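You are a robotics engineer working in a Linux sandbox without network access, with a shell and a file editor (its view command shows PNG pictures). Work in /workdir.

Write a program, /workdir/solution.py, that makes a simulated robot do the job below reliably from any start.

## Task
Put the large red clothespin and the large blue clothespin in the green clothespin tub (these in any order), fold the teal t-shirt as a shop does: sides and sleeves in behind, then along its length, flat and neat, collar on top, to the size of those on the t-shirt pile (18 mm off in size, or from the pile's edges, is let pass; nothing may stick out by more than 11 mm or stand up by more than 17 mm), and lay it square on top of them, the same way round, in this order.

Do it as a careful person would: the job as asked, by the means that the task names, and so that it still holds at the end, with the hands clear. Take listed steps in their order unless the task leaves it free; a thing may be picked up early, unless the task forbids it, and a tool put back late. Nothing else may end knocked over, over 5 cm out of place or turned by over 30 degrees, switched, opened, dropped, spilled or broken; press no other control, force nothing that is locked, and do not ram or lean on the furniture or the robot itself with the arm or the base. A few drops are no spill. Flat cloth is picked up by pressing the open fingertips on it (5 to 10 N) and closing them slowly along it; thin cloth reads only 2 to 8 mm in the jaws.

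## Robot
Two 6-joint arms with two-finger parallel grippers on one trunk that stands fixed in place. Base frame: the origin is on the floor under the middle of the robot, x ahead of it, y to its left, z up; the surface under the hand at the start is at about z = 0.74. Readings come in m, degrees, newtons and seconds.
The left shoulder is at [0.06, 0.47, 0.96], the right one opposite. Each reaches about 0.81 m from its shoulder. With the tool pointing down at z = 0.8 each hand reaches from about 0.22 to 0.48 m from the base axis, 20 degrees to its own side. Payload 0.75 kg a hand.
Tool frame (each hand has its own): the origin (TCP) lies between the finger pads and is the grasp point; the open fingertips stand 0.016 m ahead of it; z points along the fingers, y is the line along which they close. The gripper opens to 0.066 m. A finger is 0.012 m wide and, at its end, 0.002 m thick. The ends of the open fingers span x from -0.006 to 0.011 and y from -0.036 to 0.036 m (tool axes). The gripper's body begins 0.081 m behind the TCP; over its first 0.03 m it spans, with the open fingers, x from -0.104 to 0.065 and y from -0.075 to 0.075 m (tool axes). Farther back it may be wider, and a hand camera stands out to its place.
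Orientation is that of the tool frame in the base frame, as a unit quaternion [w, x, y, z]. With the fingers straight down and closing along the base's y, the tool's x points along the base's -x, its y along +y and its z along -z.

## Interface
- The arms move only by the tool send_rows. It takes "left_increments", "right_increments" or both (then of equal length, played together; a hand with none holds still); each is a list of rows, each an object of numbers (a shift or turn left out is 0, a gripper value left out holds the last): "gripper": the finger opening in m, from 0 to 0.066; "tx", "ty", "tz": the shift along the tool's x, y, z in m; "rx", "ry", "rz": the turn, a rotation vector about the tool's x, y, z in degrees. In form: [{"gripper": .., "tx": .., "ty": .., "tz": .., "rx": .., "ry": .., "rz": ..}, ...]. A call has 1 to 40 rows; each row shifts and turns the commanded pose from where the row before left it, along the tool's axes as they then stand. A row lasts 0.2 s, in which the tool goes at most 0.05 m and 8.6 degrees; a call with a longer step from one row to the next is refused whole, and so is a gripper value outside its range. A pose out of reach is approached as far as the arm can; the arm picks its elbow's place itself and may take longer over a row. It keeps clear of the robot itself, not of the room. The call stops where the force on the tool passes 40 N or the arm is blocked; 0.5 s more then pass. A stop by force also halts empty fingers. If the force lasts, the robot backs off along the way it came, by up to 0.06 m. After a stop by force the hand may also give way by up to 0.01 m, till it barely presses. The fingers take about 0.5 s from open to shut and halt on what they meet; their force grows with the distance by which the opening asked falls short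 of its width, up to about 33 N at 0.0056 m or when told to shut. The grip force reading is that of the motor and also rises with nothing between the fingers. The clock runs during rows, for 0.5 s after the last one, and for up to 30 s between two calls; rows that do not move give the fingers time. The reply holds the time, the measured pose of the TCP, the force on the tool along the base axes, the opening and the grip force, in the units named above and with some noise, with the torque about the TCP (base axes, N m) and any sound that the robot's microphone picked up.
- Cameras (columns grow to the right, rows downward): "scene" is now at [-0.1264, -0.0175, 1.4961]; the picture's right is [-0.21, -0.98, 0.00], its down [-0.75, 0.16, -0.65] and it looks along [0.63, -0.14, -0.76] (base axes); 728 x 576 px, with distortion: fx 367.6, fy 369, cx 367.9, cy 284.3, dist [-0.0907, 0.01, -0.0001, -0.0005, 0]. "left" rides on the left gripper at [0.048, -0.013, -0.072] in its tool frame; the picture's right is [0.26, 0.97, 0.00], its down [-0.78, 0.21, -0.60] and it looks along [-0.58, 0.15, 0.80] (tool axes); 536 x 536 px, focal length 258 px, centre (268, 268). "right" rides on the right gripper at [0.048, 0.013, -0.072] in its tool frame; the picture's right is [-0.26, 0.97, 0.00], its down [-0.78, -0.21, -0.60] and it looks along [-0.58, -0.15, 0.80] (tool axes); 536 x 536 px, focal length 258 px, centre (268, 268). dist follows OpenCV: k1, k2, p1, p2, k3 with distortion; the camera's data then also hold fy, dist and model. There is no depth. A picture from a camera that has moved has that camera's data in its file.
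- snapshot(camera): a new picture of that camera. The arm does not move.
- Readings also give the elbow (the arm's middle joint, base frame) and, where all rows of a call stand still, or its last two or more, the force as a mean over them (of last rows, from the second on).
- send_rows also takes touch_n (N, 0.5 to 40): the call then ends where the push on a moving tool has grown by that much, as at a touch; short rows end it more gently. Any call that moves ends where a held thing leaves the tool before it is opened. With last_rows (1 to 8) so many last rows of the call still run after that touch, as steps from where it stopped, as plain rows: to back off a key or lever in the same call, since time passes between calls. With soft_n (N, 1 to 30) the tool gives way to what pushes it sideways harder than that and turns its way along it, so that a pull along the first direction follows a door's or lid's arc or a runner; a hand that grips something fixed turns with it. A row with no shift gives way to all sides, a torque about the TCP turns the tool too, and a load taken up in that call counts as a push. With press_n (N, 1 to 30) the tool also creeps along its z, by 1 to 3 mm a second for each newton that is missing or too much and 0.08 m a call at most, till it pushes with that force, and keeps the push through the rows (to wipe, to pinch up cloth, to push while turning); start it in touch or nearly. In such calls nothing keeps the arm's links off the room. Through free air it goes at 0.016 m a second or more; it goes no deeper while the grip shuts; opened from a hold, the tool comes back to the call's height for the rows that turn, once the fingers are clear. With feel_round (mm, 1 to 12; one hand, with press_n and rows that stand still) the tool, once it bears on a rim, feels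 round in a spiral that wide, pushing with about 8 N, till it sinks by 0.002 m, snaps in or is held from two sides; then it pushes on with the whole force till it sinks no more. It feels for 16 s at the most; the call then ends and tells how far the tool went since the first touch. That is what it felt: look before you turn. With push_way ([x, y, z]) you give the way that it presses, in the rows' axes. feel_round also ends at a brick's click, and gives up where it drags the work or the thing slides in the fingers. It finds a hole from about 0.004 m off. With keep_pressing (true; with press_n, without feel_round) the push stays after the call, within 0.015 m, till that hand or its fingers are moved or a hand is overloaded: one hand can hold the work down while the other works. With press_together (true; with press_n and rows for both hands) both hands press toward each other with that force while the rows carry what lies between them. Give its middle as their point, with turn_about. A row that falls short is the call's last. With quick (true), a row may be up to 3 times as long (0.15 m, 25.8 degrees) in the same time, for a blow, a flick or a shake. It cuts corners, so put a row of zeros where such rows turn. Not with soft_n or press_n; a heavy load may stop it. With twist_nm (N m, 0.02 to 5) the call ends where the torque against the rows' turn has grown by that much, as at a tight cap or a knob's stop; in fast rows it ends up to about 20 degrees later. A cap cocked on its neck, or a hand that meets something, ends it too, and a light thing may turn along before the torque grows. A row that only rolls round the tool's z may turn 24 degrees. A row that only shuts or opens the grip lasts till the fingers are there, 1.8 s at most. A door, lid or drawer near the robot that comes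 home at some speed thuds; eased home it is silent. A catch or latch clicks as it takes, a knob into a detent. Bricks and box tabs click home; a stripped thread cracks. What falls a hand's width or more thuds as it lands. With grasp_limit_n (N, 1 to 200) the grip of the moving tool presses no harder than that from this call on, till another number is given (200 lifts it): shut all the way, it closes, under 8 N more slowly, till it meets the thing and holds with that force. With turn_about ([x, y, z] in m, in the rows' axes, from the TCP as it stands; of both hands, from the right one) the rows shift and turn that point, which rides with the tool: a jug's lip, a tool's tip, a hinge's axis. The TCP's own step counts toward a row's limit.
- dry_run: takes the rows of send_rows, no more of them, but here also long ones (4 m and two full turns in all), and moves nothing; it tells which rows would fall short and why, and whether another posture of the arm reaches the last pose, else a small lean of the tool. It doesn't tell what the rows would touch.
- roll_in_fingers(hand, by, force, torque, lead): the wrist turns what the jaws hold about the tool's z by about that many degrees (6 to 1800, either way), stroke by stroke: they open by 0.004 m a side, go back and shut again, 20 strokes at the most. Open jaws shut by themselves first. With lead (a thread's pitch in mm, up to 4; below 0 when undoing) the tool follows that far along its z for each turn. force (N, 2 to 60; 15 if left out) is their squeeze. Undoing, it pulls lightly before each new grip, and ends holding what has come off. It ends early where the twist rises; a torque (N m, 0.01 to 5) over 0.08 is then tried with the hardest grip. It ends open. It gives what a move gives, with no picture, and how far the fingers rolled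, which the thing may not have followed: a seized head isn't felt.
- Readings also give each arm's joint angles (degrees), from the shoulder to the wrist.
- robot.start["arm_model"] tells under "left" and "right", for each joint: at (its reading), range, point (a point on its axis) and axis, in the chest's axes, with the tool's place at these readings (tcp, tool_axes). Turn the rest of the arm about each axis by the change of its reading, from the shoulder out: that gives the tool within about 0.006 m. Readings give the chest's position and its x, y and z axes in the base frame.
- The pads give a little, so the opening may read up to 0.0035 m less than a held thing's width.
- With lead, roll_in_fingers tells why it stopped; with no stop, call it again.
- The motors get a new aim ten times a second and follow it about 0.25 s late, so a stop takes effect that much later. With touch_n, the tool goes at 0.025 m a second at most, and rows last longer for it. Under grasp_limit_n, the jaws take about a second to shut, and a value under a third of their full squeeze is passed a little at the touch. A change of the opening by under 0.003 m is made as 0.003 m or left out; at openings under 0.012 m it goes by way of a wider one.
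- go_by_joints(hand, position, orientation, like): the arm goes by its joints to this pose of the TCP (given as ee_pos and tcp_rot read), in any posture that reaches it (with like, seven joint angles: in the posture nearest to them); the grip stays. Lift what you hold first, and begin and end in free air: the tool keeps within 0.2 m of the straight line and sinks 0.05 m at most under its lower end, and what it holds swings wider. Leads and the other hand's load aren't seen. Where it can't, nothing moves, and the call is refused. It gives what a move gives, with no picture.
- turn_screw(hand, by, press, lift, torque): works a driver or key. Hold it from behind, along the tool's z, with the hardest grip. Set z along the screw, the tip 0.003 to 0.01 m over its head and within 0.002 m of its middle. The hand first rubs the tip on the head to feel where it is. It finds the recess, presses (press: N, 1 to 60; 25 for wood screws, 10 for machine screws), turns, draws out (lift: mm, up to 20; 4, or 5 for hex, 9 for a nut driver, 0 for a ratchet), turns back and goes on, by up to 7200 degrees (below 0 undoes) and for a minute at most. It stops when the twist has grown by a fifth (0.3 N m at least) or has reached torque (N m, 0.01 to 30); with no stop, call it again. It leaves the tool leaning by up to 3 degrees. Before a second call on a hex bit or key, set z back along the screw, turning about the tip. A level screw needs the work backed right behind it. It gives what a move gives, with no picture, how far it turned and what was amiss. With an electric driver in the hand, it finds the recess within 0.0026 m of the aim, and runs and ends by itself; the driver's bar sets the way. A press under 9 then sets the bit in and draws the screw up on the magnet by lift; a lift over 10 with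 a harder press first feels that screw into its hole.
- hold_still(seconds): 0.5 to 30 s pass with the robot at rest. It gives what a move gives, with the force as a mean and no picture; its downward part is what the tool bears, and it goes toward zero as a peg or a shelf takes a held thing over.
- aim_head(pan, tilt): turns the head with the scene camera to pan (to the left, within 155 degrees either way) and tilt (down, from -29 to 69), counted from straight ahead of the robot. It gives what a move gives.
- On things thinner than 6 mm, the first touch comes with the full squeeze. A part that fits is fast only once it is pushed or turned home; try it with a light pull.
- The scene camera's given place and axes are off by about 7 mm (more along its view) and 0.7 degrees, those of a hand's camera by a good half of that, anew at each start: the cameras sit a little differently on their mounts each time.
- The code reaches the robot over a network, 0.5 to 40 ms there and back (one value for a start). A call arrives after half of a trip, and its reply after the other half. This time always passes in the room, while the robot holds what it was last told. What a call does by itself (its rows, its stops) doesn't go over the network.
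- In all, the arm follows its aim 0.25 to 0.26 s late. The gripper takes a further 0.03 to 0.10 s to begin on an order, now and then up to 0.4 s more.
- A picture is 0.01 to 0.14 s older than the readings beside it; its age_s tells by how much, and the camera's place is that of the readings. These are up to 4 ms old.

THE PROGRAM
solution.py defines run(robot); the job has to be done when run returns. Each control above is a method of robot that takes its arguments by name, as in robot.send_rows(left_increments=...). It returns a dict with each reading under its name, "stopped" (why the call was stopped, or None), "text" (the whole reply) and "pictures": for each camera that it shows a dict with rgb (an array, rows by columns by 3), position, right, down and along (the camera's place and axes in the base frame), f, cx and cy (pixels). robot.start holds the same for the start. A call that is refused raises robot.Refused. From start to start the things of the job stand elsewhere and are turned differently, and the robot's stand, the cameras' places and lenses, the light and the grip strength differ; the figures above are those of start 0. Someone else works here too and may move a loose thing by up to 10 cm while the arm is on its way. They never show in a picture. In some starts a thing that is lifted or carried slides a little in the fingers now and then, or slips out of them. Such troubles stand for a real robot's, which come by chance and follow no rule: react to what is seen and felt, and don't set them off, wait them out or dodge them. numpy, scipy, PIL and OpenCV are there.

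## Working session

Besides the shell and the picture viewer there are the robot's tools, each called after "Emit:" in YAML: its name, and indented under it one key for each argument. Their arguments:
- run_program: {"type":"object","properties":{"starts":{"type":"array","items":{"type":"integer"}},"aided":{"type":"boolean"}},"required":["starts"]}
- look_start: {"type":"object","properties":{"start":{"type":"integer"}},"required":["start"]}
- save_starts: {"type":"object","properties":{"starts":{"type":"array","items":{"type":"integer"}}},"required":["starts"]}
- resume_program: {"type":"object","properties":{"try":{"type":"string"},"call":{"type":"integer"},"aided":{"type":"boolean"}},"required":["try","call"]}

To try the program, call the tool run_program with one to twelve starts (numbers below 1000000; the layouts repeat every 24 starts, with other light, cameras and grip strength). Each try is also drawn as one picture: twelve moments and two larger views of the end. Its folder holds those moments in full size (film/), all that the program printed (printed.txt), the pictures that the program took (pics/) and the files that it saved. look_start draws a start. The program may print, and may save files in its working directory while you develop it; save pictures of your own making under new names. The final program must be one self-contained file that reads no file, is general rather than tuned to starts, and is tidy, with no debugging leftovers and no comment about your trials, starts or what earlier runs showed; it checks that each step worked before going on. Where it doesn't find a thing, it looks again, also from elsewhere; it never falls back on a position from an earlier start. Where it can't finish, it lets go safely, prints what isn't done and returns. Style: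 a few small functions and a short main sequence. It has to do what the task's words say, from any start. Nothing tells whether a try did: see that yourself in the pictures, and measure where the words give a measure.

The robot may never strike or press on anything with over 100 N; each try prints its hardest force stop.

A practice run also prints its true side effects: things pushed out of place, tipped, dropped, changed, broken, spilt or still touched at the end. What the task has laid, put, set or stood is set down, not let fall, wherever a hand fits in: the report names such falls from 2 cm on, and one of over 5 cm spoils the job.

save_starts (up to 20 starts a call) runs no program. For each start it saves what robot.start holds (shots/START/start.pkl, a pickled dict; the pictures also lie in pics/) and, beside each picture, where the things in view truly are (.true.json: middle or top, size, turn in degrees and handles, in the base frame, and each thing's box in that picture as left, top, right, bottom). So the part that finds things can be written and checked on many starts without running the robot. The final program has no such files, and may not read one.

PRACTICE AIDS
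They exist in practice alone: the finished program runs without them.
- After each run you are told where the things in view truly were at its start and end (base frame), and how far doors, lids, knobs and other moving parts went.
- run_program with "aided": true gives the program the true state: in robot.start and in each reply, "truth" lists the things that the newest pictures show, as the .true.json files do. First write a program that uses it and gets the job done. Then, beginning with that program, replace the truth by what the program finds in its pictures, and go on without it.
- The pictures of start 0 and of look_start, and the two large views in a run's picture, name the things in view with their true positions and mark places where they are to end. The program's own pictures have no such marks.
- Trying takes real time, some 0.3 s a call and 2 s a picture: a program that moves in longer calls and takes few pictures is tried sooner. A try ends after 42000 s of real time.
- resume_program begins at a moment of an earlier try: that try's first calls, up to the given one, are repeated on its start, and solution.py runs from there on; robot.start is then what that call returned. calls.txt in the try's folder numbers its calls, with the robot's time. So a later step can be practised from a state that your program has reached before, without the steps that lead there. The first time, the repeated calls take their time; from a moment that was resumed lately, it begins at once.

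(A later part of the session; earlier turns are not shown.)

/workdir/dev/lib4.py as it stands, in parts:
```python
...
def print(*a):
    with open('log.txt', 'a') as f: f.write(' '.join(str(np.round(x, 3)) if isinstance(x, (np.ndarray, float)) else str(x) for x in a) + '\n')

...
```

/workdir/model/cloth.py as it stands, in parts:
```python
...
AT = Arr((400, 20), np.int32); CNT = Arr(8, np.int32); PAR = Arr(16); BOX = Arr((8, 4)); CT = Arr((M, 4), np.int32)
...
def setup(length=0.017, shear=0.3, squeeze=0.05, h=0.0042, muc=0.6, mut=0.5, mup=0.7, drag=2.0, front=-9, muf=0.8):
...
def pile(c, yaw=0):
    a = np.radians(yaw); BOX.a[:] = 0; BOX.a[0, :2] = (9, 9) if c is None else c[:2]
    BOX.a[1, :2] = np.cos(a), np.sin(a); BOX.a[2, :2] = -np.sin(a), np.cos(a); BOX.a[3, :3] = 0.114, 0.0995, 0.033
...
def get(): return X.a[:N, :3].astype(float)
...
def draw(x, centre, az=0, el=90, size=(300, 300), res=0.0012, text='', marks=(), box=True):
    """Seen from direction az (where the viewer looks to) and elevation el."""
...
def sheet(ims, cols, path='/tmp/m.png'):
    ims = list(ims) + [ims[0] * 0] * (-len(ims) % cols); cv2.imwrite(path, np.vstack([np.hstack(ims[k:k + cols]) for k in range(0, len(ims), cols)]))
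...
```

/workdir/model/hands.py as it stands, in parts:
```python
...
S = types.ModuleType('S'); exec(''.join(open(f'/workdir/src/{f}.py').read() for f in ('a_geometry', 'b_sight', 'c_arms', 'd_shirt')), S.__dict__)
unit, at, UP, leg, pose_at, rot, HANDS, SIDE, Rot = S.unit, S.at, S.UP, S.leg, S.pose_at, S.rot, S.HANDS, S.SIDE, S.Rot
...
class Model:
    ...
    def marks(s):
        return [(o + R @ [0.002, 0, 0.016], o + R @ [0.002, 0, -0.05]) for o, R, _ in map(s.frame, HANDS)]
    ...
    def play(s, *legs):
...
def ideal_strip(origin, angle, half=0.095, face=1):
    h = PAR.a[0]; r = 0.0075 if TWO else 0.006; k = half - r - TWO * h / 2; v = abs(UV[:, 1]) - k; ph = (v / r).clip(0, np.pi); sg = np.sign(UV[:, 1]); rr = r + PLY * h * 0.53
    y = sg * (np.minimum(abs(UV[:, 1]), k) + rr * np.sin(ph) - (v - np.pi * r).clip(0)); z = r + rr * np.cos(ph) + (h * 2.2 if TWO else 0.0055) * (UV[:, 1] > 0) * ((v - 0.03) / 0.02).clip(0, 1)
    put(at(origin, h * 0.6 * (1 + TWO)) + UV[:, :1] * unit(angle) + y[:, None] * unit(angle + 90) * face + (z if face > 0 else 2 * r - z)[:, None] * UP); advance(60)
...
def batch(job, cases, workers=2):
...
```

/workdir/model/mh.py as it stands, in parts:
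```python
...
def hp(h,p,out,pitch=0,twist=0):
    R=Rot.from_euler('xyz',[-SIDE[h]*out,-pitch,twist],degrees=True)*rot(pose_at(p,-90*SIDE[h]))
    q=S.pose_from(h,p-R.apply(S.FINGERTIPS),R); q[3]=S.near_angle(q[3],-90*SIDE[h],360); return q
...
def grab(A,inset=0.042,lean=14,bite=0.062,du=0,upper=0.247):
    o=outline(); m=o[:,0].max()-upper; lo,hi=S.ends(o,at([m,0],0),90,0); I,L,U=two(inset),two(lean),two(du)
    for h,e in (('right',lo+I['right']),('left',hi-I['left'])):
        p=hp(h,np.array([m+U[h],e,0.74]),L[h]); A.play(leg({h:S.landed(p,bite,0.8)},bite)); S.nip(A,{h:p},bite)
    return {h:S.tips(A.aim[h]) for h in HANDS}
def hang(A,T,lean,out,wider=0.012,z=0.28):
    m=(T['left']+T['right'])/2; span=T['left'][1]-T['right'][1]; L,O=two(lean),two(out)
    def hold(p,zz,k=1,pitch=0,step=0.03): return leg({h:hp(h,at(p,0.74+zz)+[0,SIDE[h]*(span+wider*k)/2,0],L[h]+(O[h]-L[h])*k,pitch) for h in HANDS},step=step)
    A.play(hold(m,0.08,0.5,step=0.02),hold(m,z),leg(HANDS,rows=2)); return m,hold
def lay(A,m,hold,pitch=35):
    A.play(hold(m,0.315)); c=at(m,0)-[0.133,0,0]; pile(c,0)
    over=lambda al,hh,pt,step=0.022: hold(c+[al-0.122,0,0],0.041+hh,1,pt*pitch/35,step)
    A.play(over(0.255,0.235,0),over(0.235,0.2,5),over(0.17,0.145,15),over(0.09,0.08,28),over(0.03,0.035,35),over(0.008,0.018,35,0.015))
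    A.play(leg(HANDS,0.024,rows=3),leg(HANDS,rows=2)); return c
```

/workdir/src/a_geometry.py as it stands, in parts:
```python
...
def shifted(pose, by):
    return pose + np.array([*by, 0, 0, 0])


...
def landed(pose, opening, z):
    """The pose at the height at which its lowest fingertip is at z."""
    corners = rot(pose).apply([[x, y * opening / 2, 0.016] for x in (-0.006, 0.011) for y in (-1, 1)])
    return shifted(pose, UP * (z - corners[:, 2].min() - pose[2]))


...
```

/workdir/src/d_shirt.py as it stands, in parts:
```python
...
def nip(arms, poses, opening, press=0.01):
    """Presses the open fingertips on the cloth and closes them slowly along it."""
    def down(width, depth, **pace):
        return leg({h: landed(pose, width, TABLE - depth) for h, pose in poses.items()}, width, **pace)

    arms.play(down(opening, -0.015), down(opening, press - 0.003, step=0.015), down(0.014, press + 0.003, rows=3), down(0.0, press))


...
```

View /tmp/m.png

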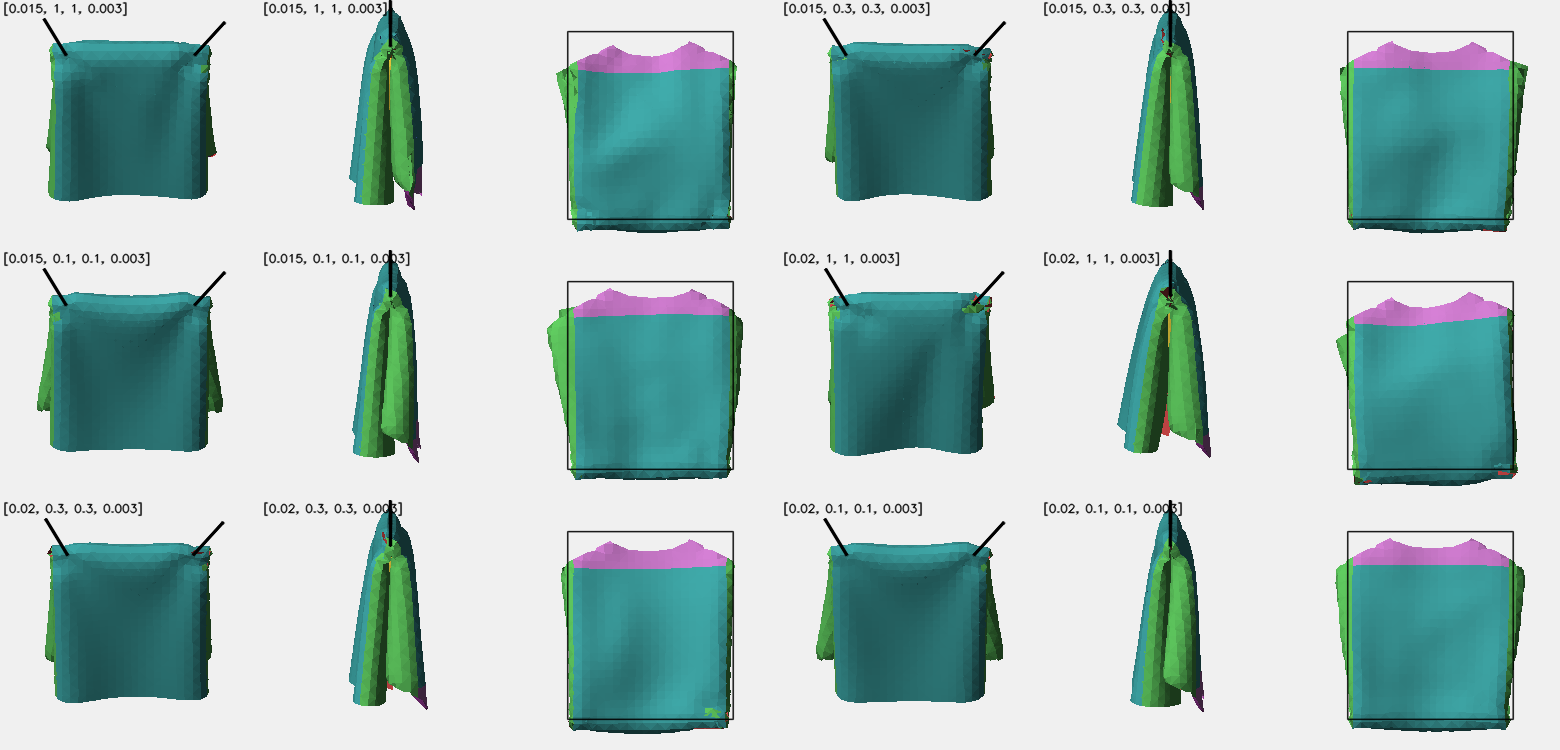

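```bash
cd /workdir; ls runs/020_start0/ | tr '\n' ' '; echo; ls runs/023_start0 | tr '\n' ' '; cat dev/view.py dev/crop.py; COLS=5 python3 dev/view.py 023 0,3,4,5,6,10,15,16 end0 0.22 0.6 -0.45 -0.05 0.0013 0.8; cp /tmp/m.png /tmp/m2.png; grep -h "snap.*end" runs/020_*/log.txt | cut -c1-330
```

```text
calls.txt film film.png log.txt pics printed.txt solution.py tag_Mhang.npz tag_Ml0.npz tag_Mprel.npz tag_Mprer.npz tag_Mr0.npz tag_Mr1.npz tag_Mr2.npz tag_Mup.npz tag_R.npz tag_Z0l.npz tag_Z0prel.npz tag_Z0prer.npz tag_Z0r.npz tag_end.npz tag_endr.npz tag_flat.npz tag_hang.npz tag_hangb.npz tag_heap.npz tag_laid0.npz tag_lay1.npz tag_over0.npz tag_p0.npz tag_p1.npz tag_start.npz tag_stretch.npz tag_strip.npz 
calls.txt film film.png log.txt pics printed.txt solution.py tag_end0.npz tag_find0.npz tag_find1.npz tag_find2.npz tag_find3.npz tag_find4.npz tag_find5.npz tag_find6.npz tag_find7.npz tag_find8.npz tag_foldontopile0.npz tag_foldsidesL0.npz tag_foldsidesR0.npz tag_init0.npz tag_laybyhemL0.npz tag_laybyhemR0.npz tag_laybysideL0.npz tag_laybysideR0.npz tag_layout0.npz tag_layout1.npz tag_layout2.npz tag_layout3.npz tag_overtub0.npz tag_overtub1.npz tag_overtub2.npz tag_overtub3.npz tag_seepile0.npz tag_seepile1.npz tag_seepile2.npz tag_seepile3.npz tag_seepile4.npz tag_seepile5.npz tag_side0.npz tag_spread0.npz tag_spreadL0.npz tag_spreadR0.npz tag_stowpinL0.npz tag_stowpinL1.npz tag_takemiddleL0.npz tag_takemiddleR0.npz tag_takepinL0.npz tag_takepinL1.npz tag_takepinL2.npz tag_takepinL3.npz """view.py run starts tags [x0 x1 y0 y1 res z]: top views of tagged pictures, one row a start"""
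import sys, glob, os; sys.path.insert(0,'/workdir/dev')
from cam import *
def tagged(d,t):
    f=f'{d}/tag_{t}.npz'
    if not os.path.exists(f): return None
    return {k:(v if v.ndim else float(v)) for k,v in np.load(f).items()}
def panel(d,t,box):
    x0,x1,y0,y1,res,z=box; raw=t.startswith('@'); p=tagged(d,t.lstrip('@'))
    H,W=len(np.arange(x1,x0,-res)),len(np.arange(y1,y0,-res))
    if p is None: return np.zeros((H,W,3),np.uint8)
    if raw:
        im=p['rgb']
        if im.shape[1]>600: im=im[20:450,150:650]
        im=cv2.resize(im,(W,H),interpolation=cv2.INTER_AREA)
    else:
        im=ortho(p,z,x0,x1,y0,y1,res)
        for x in np.arange(-1,1.01,0.1):
            r=int(round((x1-x)/res)); c=int(round((y1-x)/res))
            if 0<=r<H: im[r,::6]=(255,0,255)
            if 0<=c<W: im[::6,c]=(255,0,255)
    im=im.copy(); cv2.putText(im,d.split('start')[-1]+' '+t,(3,13),0,0.45,(0,0,0),1,cv2.LINE_AA)
    return im[:,:,::-1]
if __name__=='__main__':
    run=sys.argv[1]; starts=sys.argv[2].split(','); tags=sys.argv[3].split(',')
    box=[0.2,0.8,-0.33,0.33,0.0025,0.745]; cols=int(os.environ.get('COLS',0))
    for k,v in enumerate(sys.argv[4:]): box[k]=float(v)
    if starts==['all']: starts=sorted([d.split('start')[-1] for d in glob.glob(f'/workdir/runs/{run}_start*')],key=int)
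    ims=[panel(f'/workdir/runs/{run}_start{s}',t,box) for s in starts for t in tags]
    cols=cols or len(tags)
    while len(ims)%cols: ims.append(np.zeros_like(ims[0]))
    cv2.imwrite('/tmp/m.png',np.vstack([np.hstack(ims[k:k+cols]) for k in range(0,len(ims),cols)]))
"""crop.py run starts tags u0 u1 v0 v1 scale"""
import sys,os; sys.path.insert(0,'/workdir/dev')
from view import *
run=sys.argv[1]; starts=sys.argv[2].split(','); tags=sys.argv[3].split(','); u0,u1,v0,v1=map(int,sys.argv[4:8]); k=float(sys.argv[8])
if starts==['all']: starts=sorted([d.split('start')[-1] for d in glob.glob(f'/workdir/runs/{run}_start*')],key=int)
ims=[]
for s in starts:
    for t in tags:
        p=tagged(f'/workdir/runs/{run}_start{s}',t)
        im=np.zeros((v1-v0,u1-u0,3),np.uint8) if p is None else np.clip(p['rgb'][v0:v1,u0:u1]/p['white']*225,0,255).astype(np.uint8)
        im=cv2.resize(im,None,fx=k,fy=k,interpolation=cv2.INTER_CUBIC if k>1 else cv2.INTER_AREA); cv2.putText(im,s+' '+t,(3,13),0,0.45,(255,0,0),1,cv2.LINE_AA); ims.append(im[:,:,::-1])
cols=int(os.environ.get('COLS',0)) or len(tags)
while len(ims)%cols: ims.append(np.zeros_like(ims[0]))
cv2.imwrite(os.environ.get('OUT','/tmp/m.png'),np.vstack([np.hstack(ims[k:k+cols]) for k in range(0,len(ims),cols)]))
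#87 snap scene end own=[[0.485, -0.122, 0.788], [0.528, -0.364, 0.752], [0.535, -0.304, 0.782], [0.463, -0.249, 0.794]] neck=[0.528, -0.23, 0.783] open=0.33 top=0.813 [[0.282, -0.193, 0.787], [0.331, -0.386, 0.8], [0.539, -0.394, 0.751], [0.466, -0.111, 0.798]]
#89 snap right endr
#89 snap scene end own=[[0.489, -0.166, 0.795], [0.535, -0.296, 0.792], [0.474, -0.28, 0.787], [0.444, -0.256, 0.796]] neck=[0.511, -0.237, 0.787] open=0.3 top=0.818 [[0.271, -0.2, 0.81], [0.319, -0.393, 0.801], [0.548, -0.336, 0.784], [0.468, -0.123, 0.774]]
#91 snap right endr
#98 snap scene end own=[[0.4, -0.171, 0.789], [0.468, -0.302, 0.789], [0.462, -0.286, 0.791], [0.403, -0.264, 0.801]] neck=[0.471, -0.248, 0.783] open=0.3 top=0.826 [[0.227, -0.231, 0.803], [0.294, -0.41, 0.796], [0.495, -0.373, 0.759], [0.403, -0.145, 0.809]]
#100 snap right endr
#90 snap scene end own=[[0.424, -0.142, 0.789], [0.504, -0.323, 0.774], [0.451, -0.231, 0.787], [0.408, -0.219, 0.797]] neck=[0.46, -0.227, 0.789] open=0.3 top=0.82 [[0.224, -0.225, 0.806], [0.298, -0.392, 0.786], [0.508, -0.346, 0.788], [0.412, -0.119, 0.782]]
#92 snap right endr
#94 snap scene end own=[[0.419, -0.165, 0.783], [0.475, -0.305, 0.785], [0.41, -0.297, 0.791], [0.4, -0.231, 0.795]] neck=[0.478, -0.248, 0.808] open=0.32 top=0.827 [[0.221, -0.175, 0.79], [0.265, -0.388, 0.8], [0.48, -0.346, 0.778], [0.409, -0.128, 0.783]]
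#96 snap right endr
#82 snap scene end own=[[0.467, -0.105, 0.789], [0.507, -0.253, 0.796], [0.461, -0.219, 0.799], [0.468, -0.131, 0.788]] neck=[0.534, -0.201, 0.781] open=0.34 top=0.822 [[0.265, -0.121, 0.784], [0.31, -0.316, 0.8], [0.524, -0.31, 0.787], [0.478, -0.067, 0.766]]
#84 snap right endr
#89 snap scene end own=[[0.482, -0.16, 0.793], [0.534, -0.33, 0.786], [0.508, -0.23, 0.797], [0.482, -0.222, 0.794]] neck=[0.534, -0.221, 0.783] open=0.3 top=0.828 [[0.289, -0.183, 0.8], [0.339, -0.371, 0.803], [0.559, -0.35, 0.782], [0.497, -0.124, 0.826]]
#91 snap right endr
#92 snap scene end own=[[0.426, -0.135, 0.789], [0.453, -0.224, 0.801], [0.425, -0.215, 0.802], [0.413, -0.23, 0.803]] neck=[0.457, -0.19, 0.783] open=0.28 top=0.822 [[0.219, -0.181, 0.805], [0.283, -0.348, 0.793], [0.493, -0.319, 0.785], [0.406, -0.085, 0.781]]
#94 snap right endr
#86 snap scene end own=[[0.423, -0.135, 0.76], [0.518, -0.367, 0.78], [0.45, -0.256, 0.789], [0.418, -0.203, 0.789]] neck=[0.478, -0.235, 0.788] open=0.31 top=0.811 [[0.237, -0.211, 0.785], [0.296, -0.398, 0.792], [0.518, -0.373, 0.771], [0.407, -0.122, 0.749]]
#88 snap right endr
#88 snap scene end own=[[0.518, -0.113, 0.787], [0.554, -0.315, 0.793], [0.502, -0.264, 0.796], [0.486, -0.245, 0.794]] neck=[0.534, -0.267, 0.794] open=0.31 top=0.814 [[0.299, -0.178, 0.795], [0.328, -0.365, 0.802], [0.54, -0.352, 0.785], [0.513, -0.106, 0.782]]
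#90 snap right endr
#90 snap scene end own=[[0.453, -0.148, 0.79], [0.494, -0.286, 0.802], [0.463, -0.261, 0.796], [0.471, -0.166, 0.786]] neck=[0.524, -0.281, 0.783] open=0.33 top=0.815 [[0.27, -0.167, 0.794], [0.31, -0.383, 0.787], [0.538, -0.33, 0.79], [0.461, -0.099, 0.785]]
#92 snap right endr
#85 snap scene end own=[[0.516, -0.106, 0.801], [0.525, -0.236, 0.792], [0.49, -0.227, 0.79], [0.459, -0.194, 0.807]] neck=[0.544, -0.207, 0.783] open=0.29 top=0.825 [[0.305, -0.112, 0.793], [0.313, -0.295, 0.784], [0.527, -0.315, 0.789], [0.511, -0.077, 0.773]]
#87 snap right endr
```

View /tmp/m2.png

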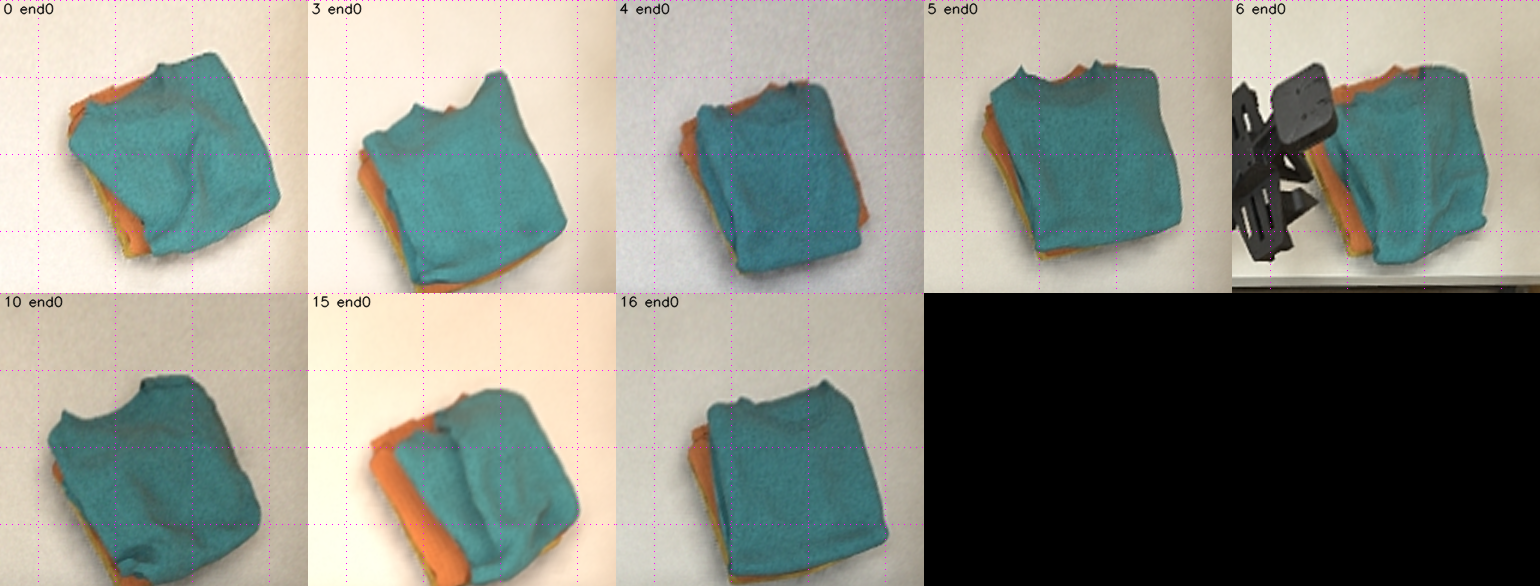

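```bash
cd /workdir/model; cat >> hands.py <<'E'
def judge(c=None, yaw=0, base=0.041):
    x = get(); c = x.mean(0) if c is None else c; u, v = (x - c) @ unit(yaw), (x - c) @ unit(yaw + 90); z = x[:, 2] - base + PAR.a[0] / 2
    im = np.zeros((400, 400), np.uint8); q = ((np.c_[v, u] * 1000 + 200) * 16).astype(np.int32)
    for t in q[TRI]: cv2.fillConvexPoly(im, t, 1, 8, 4)
    im = cv2.dilate(im, np.ones((3, 3))); r, k = np.nonzero(im); rows, cols = np.unique(r), np.unique(k)
    rows, cols = rows[12:-25], cols[12:-12]
    L, R = 399 - im[rows, ::-1].argmax(1), im[rows].argmax(1); F, Nn = 399 - im[::-1][:, cols].argmax(0), im[:, cols].argmax(0)
    med = np.median; cell = np.round(np.c_[u, v] / 0.015).astype(int) @ [100, 1]; top = np.array([z[cell == j].max() for j in np.unique(cell)])
    return dict(W=med(L) - med(R), Wx=np.ptp(k), L=med(F) - med(Nn), Lx=np.ptp(r), sL=k.max() - med(L), sR=med(R) - k.min(), sN=med(Nn) - r.min(), sF=r.max() - med(F),
                cu=(r.max() + r.min()) / 2 - 200, cv=(k.max() + k.min()) / 2 - 200, top=z.max() * 1000, up=(z.max() - med(top)) * 1000)
def js(m): return ' '.join(f'{k}={v:.0f}' for k, v in m.items())
PHYS = [dict(length=0.015, shear=0.3, squeeze=0.15, h=0.003), dict(length=0.018, shear=0.15, squeeze=0.15, h=0.003), dict(length=0.015, shear=1, squeeze=0.5, h=0.0026)]
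def views(c, text='', yaw=0):
    x = get(); return [draw(x, c, yaw, 90, (260, 260), 0.0012, text), draw(x, c + UP * 0.05, yaw + 140, 30, (260, 260), 0.0013)]
E
cat > t3.py <<'E'
from mh import *
def both(x,z,span,pitch=0,twist=0,out=0,step=0.03,rows=1): return leg({h:hp(h,np.array([x,SIDE[h]*span/2,0.74+z]),out,pitch,twist*SIDE[h]) for h in HANDS},step=step,rows=rows)
def take(A,x,span,twist,bite=0.042):
    P=both(x,0,span,0,twist)[0]; A.play(leg({h:S.landed(p,bite,0.84) for h,p in P.items()},bite)); S.nip(A,P,bite)
def drop(A,way):
    A.play(leg(HANDS,0.03,rows=3),leg({h:S.shifted(A.aim[h],[0,0,0.06]) for h in HANDS}),leg(HANDS,rows=2))
def snap(A,ims,c,text='',az=110,el=20): ims.append(draw(get(),np.array(c,float),az,el,(260,260),0.002,text,A.marks()))
def job(case):
    meth,ph=case; setup(**PHYS[ph]); A=Model(); ims=[]
    # face down, hem at x=0.75, collar toward -x
    ideal_strip([0.75,0],180,0.104,-1); sh=0.75-0.425; sp=0.165; fold=0.75-0.237
    if meth in('Bhigh','Blow'):
        take(A,sh,sp,0); R=fold-sh; k=1 if meth=='Bhigh' else 0.45
        arc=[both(fold-0.012-(R-0.004)*np.cos(a),0.012+(R-0.012)*k*np.sin(a)+0.018*a/np.pi,sp) for a in np.linspace(0,np.pi,9)[1:]]
        A.play(*arc[:4]); snap(A,ims,[0.55,0,0.1],str(case)); A.play(*arc[4:6]); snap(A,ims,[0.55,0,0.1]); A.play(*arc[6:]); drop(A,0)
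        c=at([fold+0.11,0],0); r=judge(c,0,0)
    if meth=='Bhang':
        take(A,sh,sp,0); A.play(both(sh+0.05,0.15,sp),both(0.5,0.52,sp),leg(HANDS,rows=2)); snap(A,ims,[0.5,0,0.28],str(case)); c=at([0.38,0],0); pile(c,0)
        A.play(both(0.5,0.47,sp),both(0.42,0.39,sp),both(0.25,0.24,sp),both(0.25,0.225,sp)); snap(A,ims,[0.35,0,0.12]); A.play(both(0.33,0.2,sp),both(0.41,0.14,sp),both(0.44,0.07,sp)); drop(A,0); r=judge(c)
    if meth=='C':
        hx=0.75-0.024; take(A,hx,sp,0); f=0.75-0.232; R=hx-f
        arc=[both(f+0.012+(R-0.004)*np.cos(a),0.012+(R-0.012)*0.8*np.sin(a)+0.018*a/np.pi,sp) for a in np.linspace(0,np.pi,9)[1:]]
        A.play(*arc); drop(A,0); snap(A,ims,[0.4,0,0],str(case),110,40); print('  on table',js(judge(at([0.4,0],0),180,0)))
        take(A,sh+0.008,sp,0,0.05); A.play(both(sh+0.06,0.1,sp),both(0.48,0.27,sp),leg(HANDS,rows=2)); snap(A,ims,[0.5,0,0.15]); c=at([0.6,0],0); pile(c,0)
        A.play(both(0.49,0.235,sp),both(0.56,0.19,sp),both(0.64,0.11,sp),both(0.66,0.06,sp)); drop(A,0); r=judge(c)
    print(case,js(r)); return ims+views(c)
sheet(sum(batch(job,[(m,p) for m in ('Bhigh','Blow','Bhang','C') for p in (0,2)]),[]),8)
E
export OMP_NUM_THREADS=1 OPENBLAS_NUM_THREADS=1; time python3 t3.py
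```

```text
('Bhigh', 0) W=221 Wx=222 L=217 Lx=229 sL=0 sR=1 sN=1 sF=11 cu=8 cv=1 top=67 up=37
('Blow', 0) W=219 Wx=229 L=223 Lx=232 sL=6 sR=4 sN=2 sF=7 cu=9 cv=2 top=56 up=28
('Bhang', 0) W=301 Wx=310 L=232 Lx=235 sL=4 sR=5 sN=3 sF=0 cu=16 cv=0 top=51 up=31
  on table W=212 Wx=214 L=242 Lx=250 sL=1 sR=1 sN=1 sF=7 cu=7 cv=-1 top=53 up=23
('C', 0) W=217 Wx=224 L=169 Lx=174 sL=6 sR=1 sN=1 sF=4 cu=21 cv=4 top=72 up=39
('Bhigh', 2) W=229 Wx=233 L=200 Lx=208 sL=3 sR=1 sN=2 sF=6 cu=5 cv=-6 top=62 up=29
('Blow', 2) W=224 Wx=237 L=221 Lx=227 sL=6 sR=7 sN=2 sF=4 cu=8 cv=0 top=53 up=24
('Bhang', 2) W=300 Wx=313 L=227 Lx=231 sL=8 sR=5 sN=1 sF=3 cu=24 cv=-0 top=50 up=28
  on table W=212 Wx=219 L=217 Lx=230 sL=2 sR=5 sN=1 sF=12 cu=-3 cv=-0 top=44 up=12
('C', 2) W=218 Wx=226 L=163 Lx=166 sL=6 sR=2 sN=2 sF=1 cu=18 cv=1 top=63 up=29
real	1m13.608s
user	0m0.392s
sys	0m0.075s
```

View /tmp/m.png

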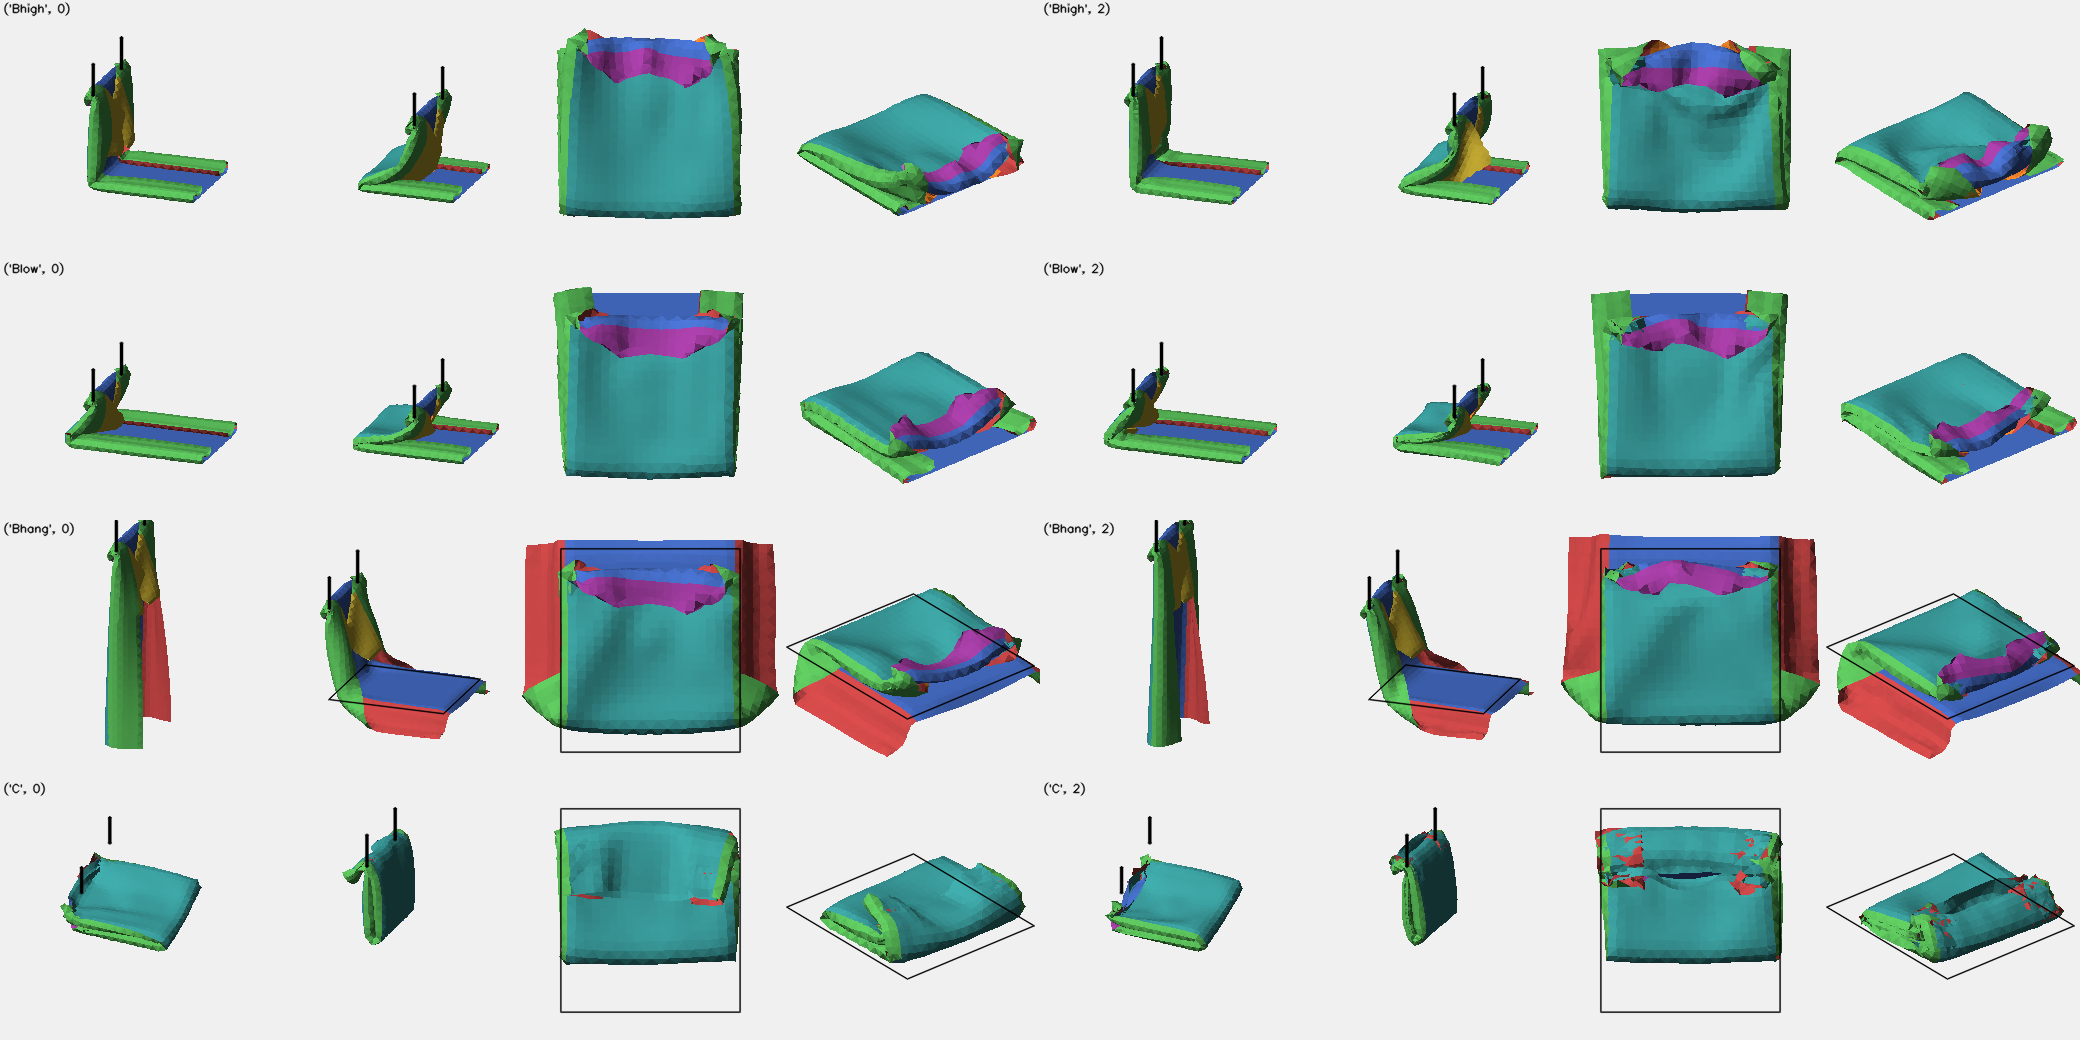

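```bash
cd /workdir/model; cat >> hands.py <<'E'
import copy, pickle, itertools, time
def save(A): return [a.a.copy() for a in (X, P, D, SLIP, AT, CNT, BOX)], copy.deepcopy(A)
def load(st):
    for a, b in zip((X, P, D, SLIP, AT, CNT, BOX), st[0]): a.a[:] = b
    return copy.deepcopy(st[1])
E
cat > t4.py <<'E'
from mh import *
def job(case):
    ph,inset=case; setup(**PHYS[ph]); ideal_strip([0.3,0],0,0.1); A=Model(); T=grab(A,inset,10,0.062); st=save(A); ims=[]
    for out,wider in ((0,0.006),(10,0.006),(25,0.006),(40,0.006),(10,0.02),(25,0.02)):
        A=load(st); m,hold=hang(A,T,10,out,wider); c=lay(A,m,hold); r=judge(c); print(case,out,wider,js(r),flush=True)
        ims+=views(c,f'{case} {out} {wider}')[:1]
    return ims
sheet(sum(batch(job,[(p,i) for p in (0,2) for i in (0.018,0.032,0.046)]),[]),6)
E
export OMP_NUM_THREADS=1 OPENBLAS_NUM_THREADS=1; time python3 t4.py | sort
```

```text
(0, 0.018) 0 0.006 W=240 Wx=274 L=236 Lx=250 sL=18 sR=17 sN=2 sF=12 cu=-14 cv=2 top=38 up=16
(0, 0.018) 10 0.006 W=229 Wx=251 L=236 Lx=250 sL=11 sR=11 sN=1 sF=13 cu=-14 cv=-0 top=37 up=12
(0, 0.018) 10 0.02 W=244 Wx=278 L=235 Lx=249 sL=18 sR=16 sN=2 sF=12 cu=-16 cv=-3 top=39 up=18
(0, 0.018) 25 0.006 W=231 Wx=263 L=236 Lx=249 sL=14 sR=18 sN=1 sF=12 cu=-16 cv=-4 top=40 up=17
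(0, 0.018) 25 0.02 W=234 Wx=264 L=236 Lx=249 sL=17 sR=13 sN=1 sF=12 cu=-16 cv=7 top=41 up=18
(0, 0.018) 40 0.006 W=222 Wx=248 L=236 Lx=251 sL=14 sR=12 sN=3 sF=12 cu=-16 cv=2 top=39 up=12
(0, 0.032) 0 0.006 W=227 Wx=250 L=235 Lx=250 sL=10 sR=14 sN=2 sF=13 cu=-16 cv=-2 top=38 up=14
(0, 0.032) 10 0.006 W=216 Wx=230 L=235 Lx=248 sL=6 sR=8 sN=1 sF=12 cu=-14 cv=-3 top=39 up=12
(0, 0.032) 10 0.02 W=221 Wx=236 L=236 Lx=249 sL=8 sR=7 sN=1 sF=12 cu=-14 cv=0 top=36 up=11
(0, 0.032) 25 0.006 W=212 Wx=221 L=235 Lx=251 sL=5 sR=4 sN=2 sF=14 cu=-14 cv=2 top=39 up=10
(0, 0.032) 25 0.02 W=219 Wx=235 L=236 Lx=249 sL=10 sR=6 sN=1 sF=12 cu=-14 cv=2 top=37 up=11
(0, 0.032) 40 0.006 W=196 Wx=202 L=234 Lx=248 sL=1 sR=5 sN=2 sF=12 cu=-14 cv=-2 top=43 up=10
(0, 0.046) 0 0.006 W=215 Wx=230 L=236 Lx=251 sL=7 sR=8 sN=2 sF=13 cu=-16 cv=-1 top=40 up=14
(0, 0.046) 10 0.006 W=215 Wx=229 L=236 Lx=252 sL=7 sR=7 sN=2 sF=14 cu=-16 cv=-0 top=40 up=13
(0, 0.046) 10 0.02 W=218 Wx=235 L=235 Lx=249 sL=11 sR=6 sN=1 sF=13 cu=-16 cv=4 top=39 up=10
(0, 0.046) 25 0.006 W=201 Wx=208 L=235 Lx=253 sL=6 sR=1 sN=3 sF=15 cu=-14 cv=-1 top=45 up=15
(0, 0.046) 25 0.02 W=208 Wx=212 L=233 Lx=248 sL=2 sR=2 sN=4 sF=11 cu=-17 cv=2 top=42 up=9
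(0, 0.046) 40 0.006 W=191 Wx=204 L=237 Lx=253 sL=7 sR=6 sN=3 sF=13 cu=-14 cv=1 top=46 up=14
(2, 0.018) 0 0.006 W=246 Wx=280 L=233 Lx=250 sL=24 sR=10 sN=3 sF=14 cu=-17 cv=12 top=40 up=19
(2, 0.018) 10 0.006 W=238 Wx=277 L=232 Lx=252 sL=25 sR=14 sN=3 sF=17 cu=-16 cv=12 top=44 up=20
(2, 0.018) 10 0.02 W=242 Wx=281 L=234 Lx=252 sL=24 sR=15 sN=3 sF=15 cu=-17 cv=12 top=39 up=18
(2, 0.018) 25 0.006 W=224 Wx=240 L=230 Lx=247 sL=14 sR=2 sN=4 sF=13 cu=-20 cv=11 top=47 up=21
(2, 0.018) 25 0.02 W=232 Wx=252 L=231 Lx=253 sL=16 sR=4 sN=7 sF=15 cu=-20 cv=10 top=39 up=15
(2, 0.018) 40 0.006 W=226 Wx=255 L=236 Lx=256 sL=19 sR=10 sN=4 sF=16 cu=-17 cv=16 top=47 up=21
(2, 0.032) 0 0.006 W=223 Wx=257 L=235 Lx=251 sL=17 sR=17 sN=2 sF=14 cu=-16 cv=0 top=42 up=19
(2, 0.032) 10 0.006 W=218 Wx=242 L=233 Lx=249 sL=16 sR=8 sN=2 sF=14 cu=-16 cv=8 top=41 up=11
(2, 0.032) 10 0.02 W=227 Wx=256 L=234 Lx=250 sL=24 sR=5 sN=2 sF=14 cu=-16 cv=13 top=41 up=17
(2, 0.032) 25 0.006 W=210 Wx=229 L=232 Lx=248 sL=12 sR=7 sN=2 sF=14 cu=-15 cv=-0 top=43 up=12
(2, 0.032) 25 0.02 W=204 Wx=217 L=234 Lx=252 sL=11 sR=2 sN=3 sF=15 cu=-17 cv=6 top=47 up=15
(2, 0.032) 40 0.006 W=190 Wx=202 L=235 Lx=250 sL=6 sR=6 sN=2 sF=13 cu=-13 cv=3 top=45 up=8
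(2, 0.046) 0 0.006 W=226 Wx=254 L=232 Lx=250 sL=16 sR=12 sN=4 sF=14 cu=-18 cv=7 top=46 up=20
(2, 0.046) 10 0.006 W=214 Wx=233 L=233 Lx=250 sL=9 sR=10 sN=3 sF=14 cu=-18 cv=-0 top=45 up=20
(2, 0.046) 10 0.02 W=229 Wx=258 L=229 Lx=249 sL=18 sR=11 sN=6 sF=14 cu=-18 cv=15 top=45 up=17
(2, 0.046) 25 0.006 W=199 Wx=208 L=230 Lx=244 sL=5 sR=4 sN=1 sF=13 cu=-17 cv=3 top=45 up=11
(2, 0.046) 25 0.02 W=209 Wx=218 L=234 Lx=251 sL=8 sR=1 sN=3 sF=14 cu=-18 cv=7 top=44 up=12
(2, 0.046) 40 0.006 W=199 Wx=225 L=228 Lx=246 sL=15 sR=11 sN=5 sF=13 cu=-20 cv=14 top=49 up=14
real	3m45.084s
user	0m0.598s
sys	0m0.124s
```

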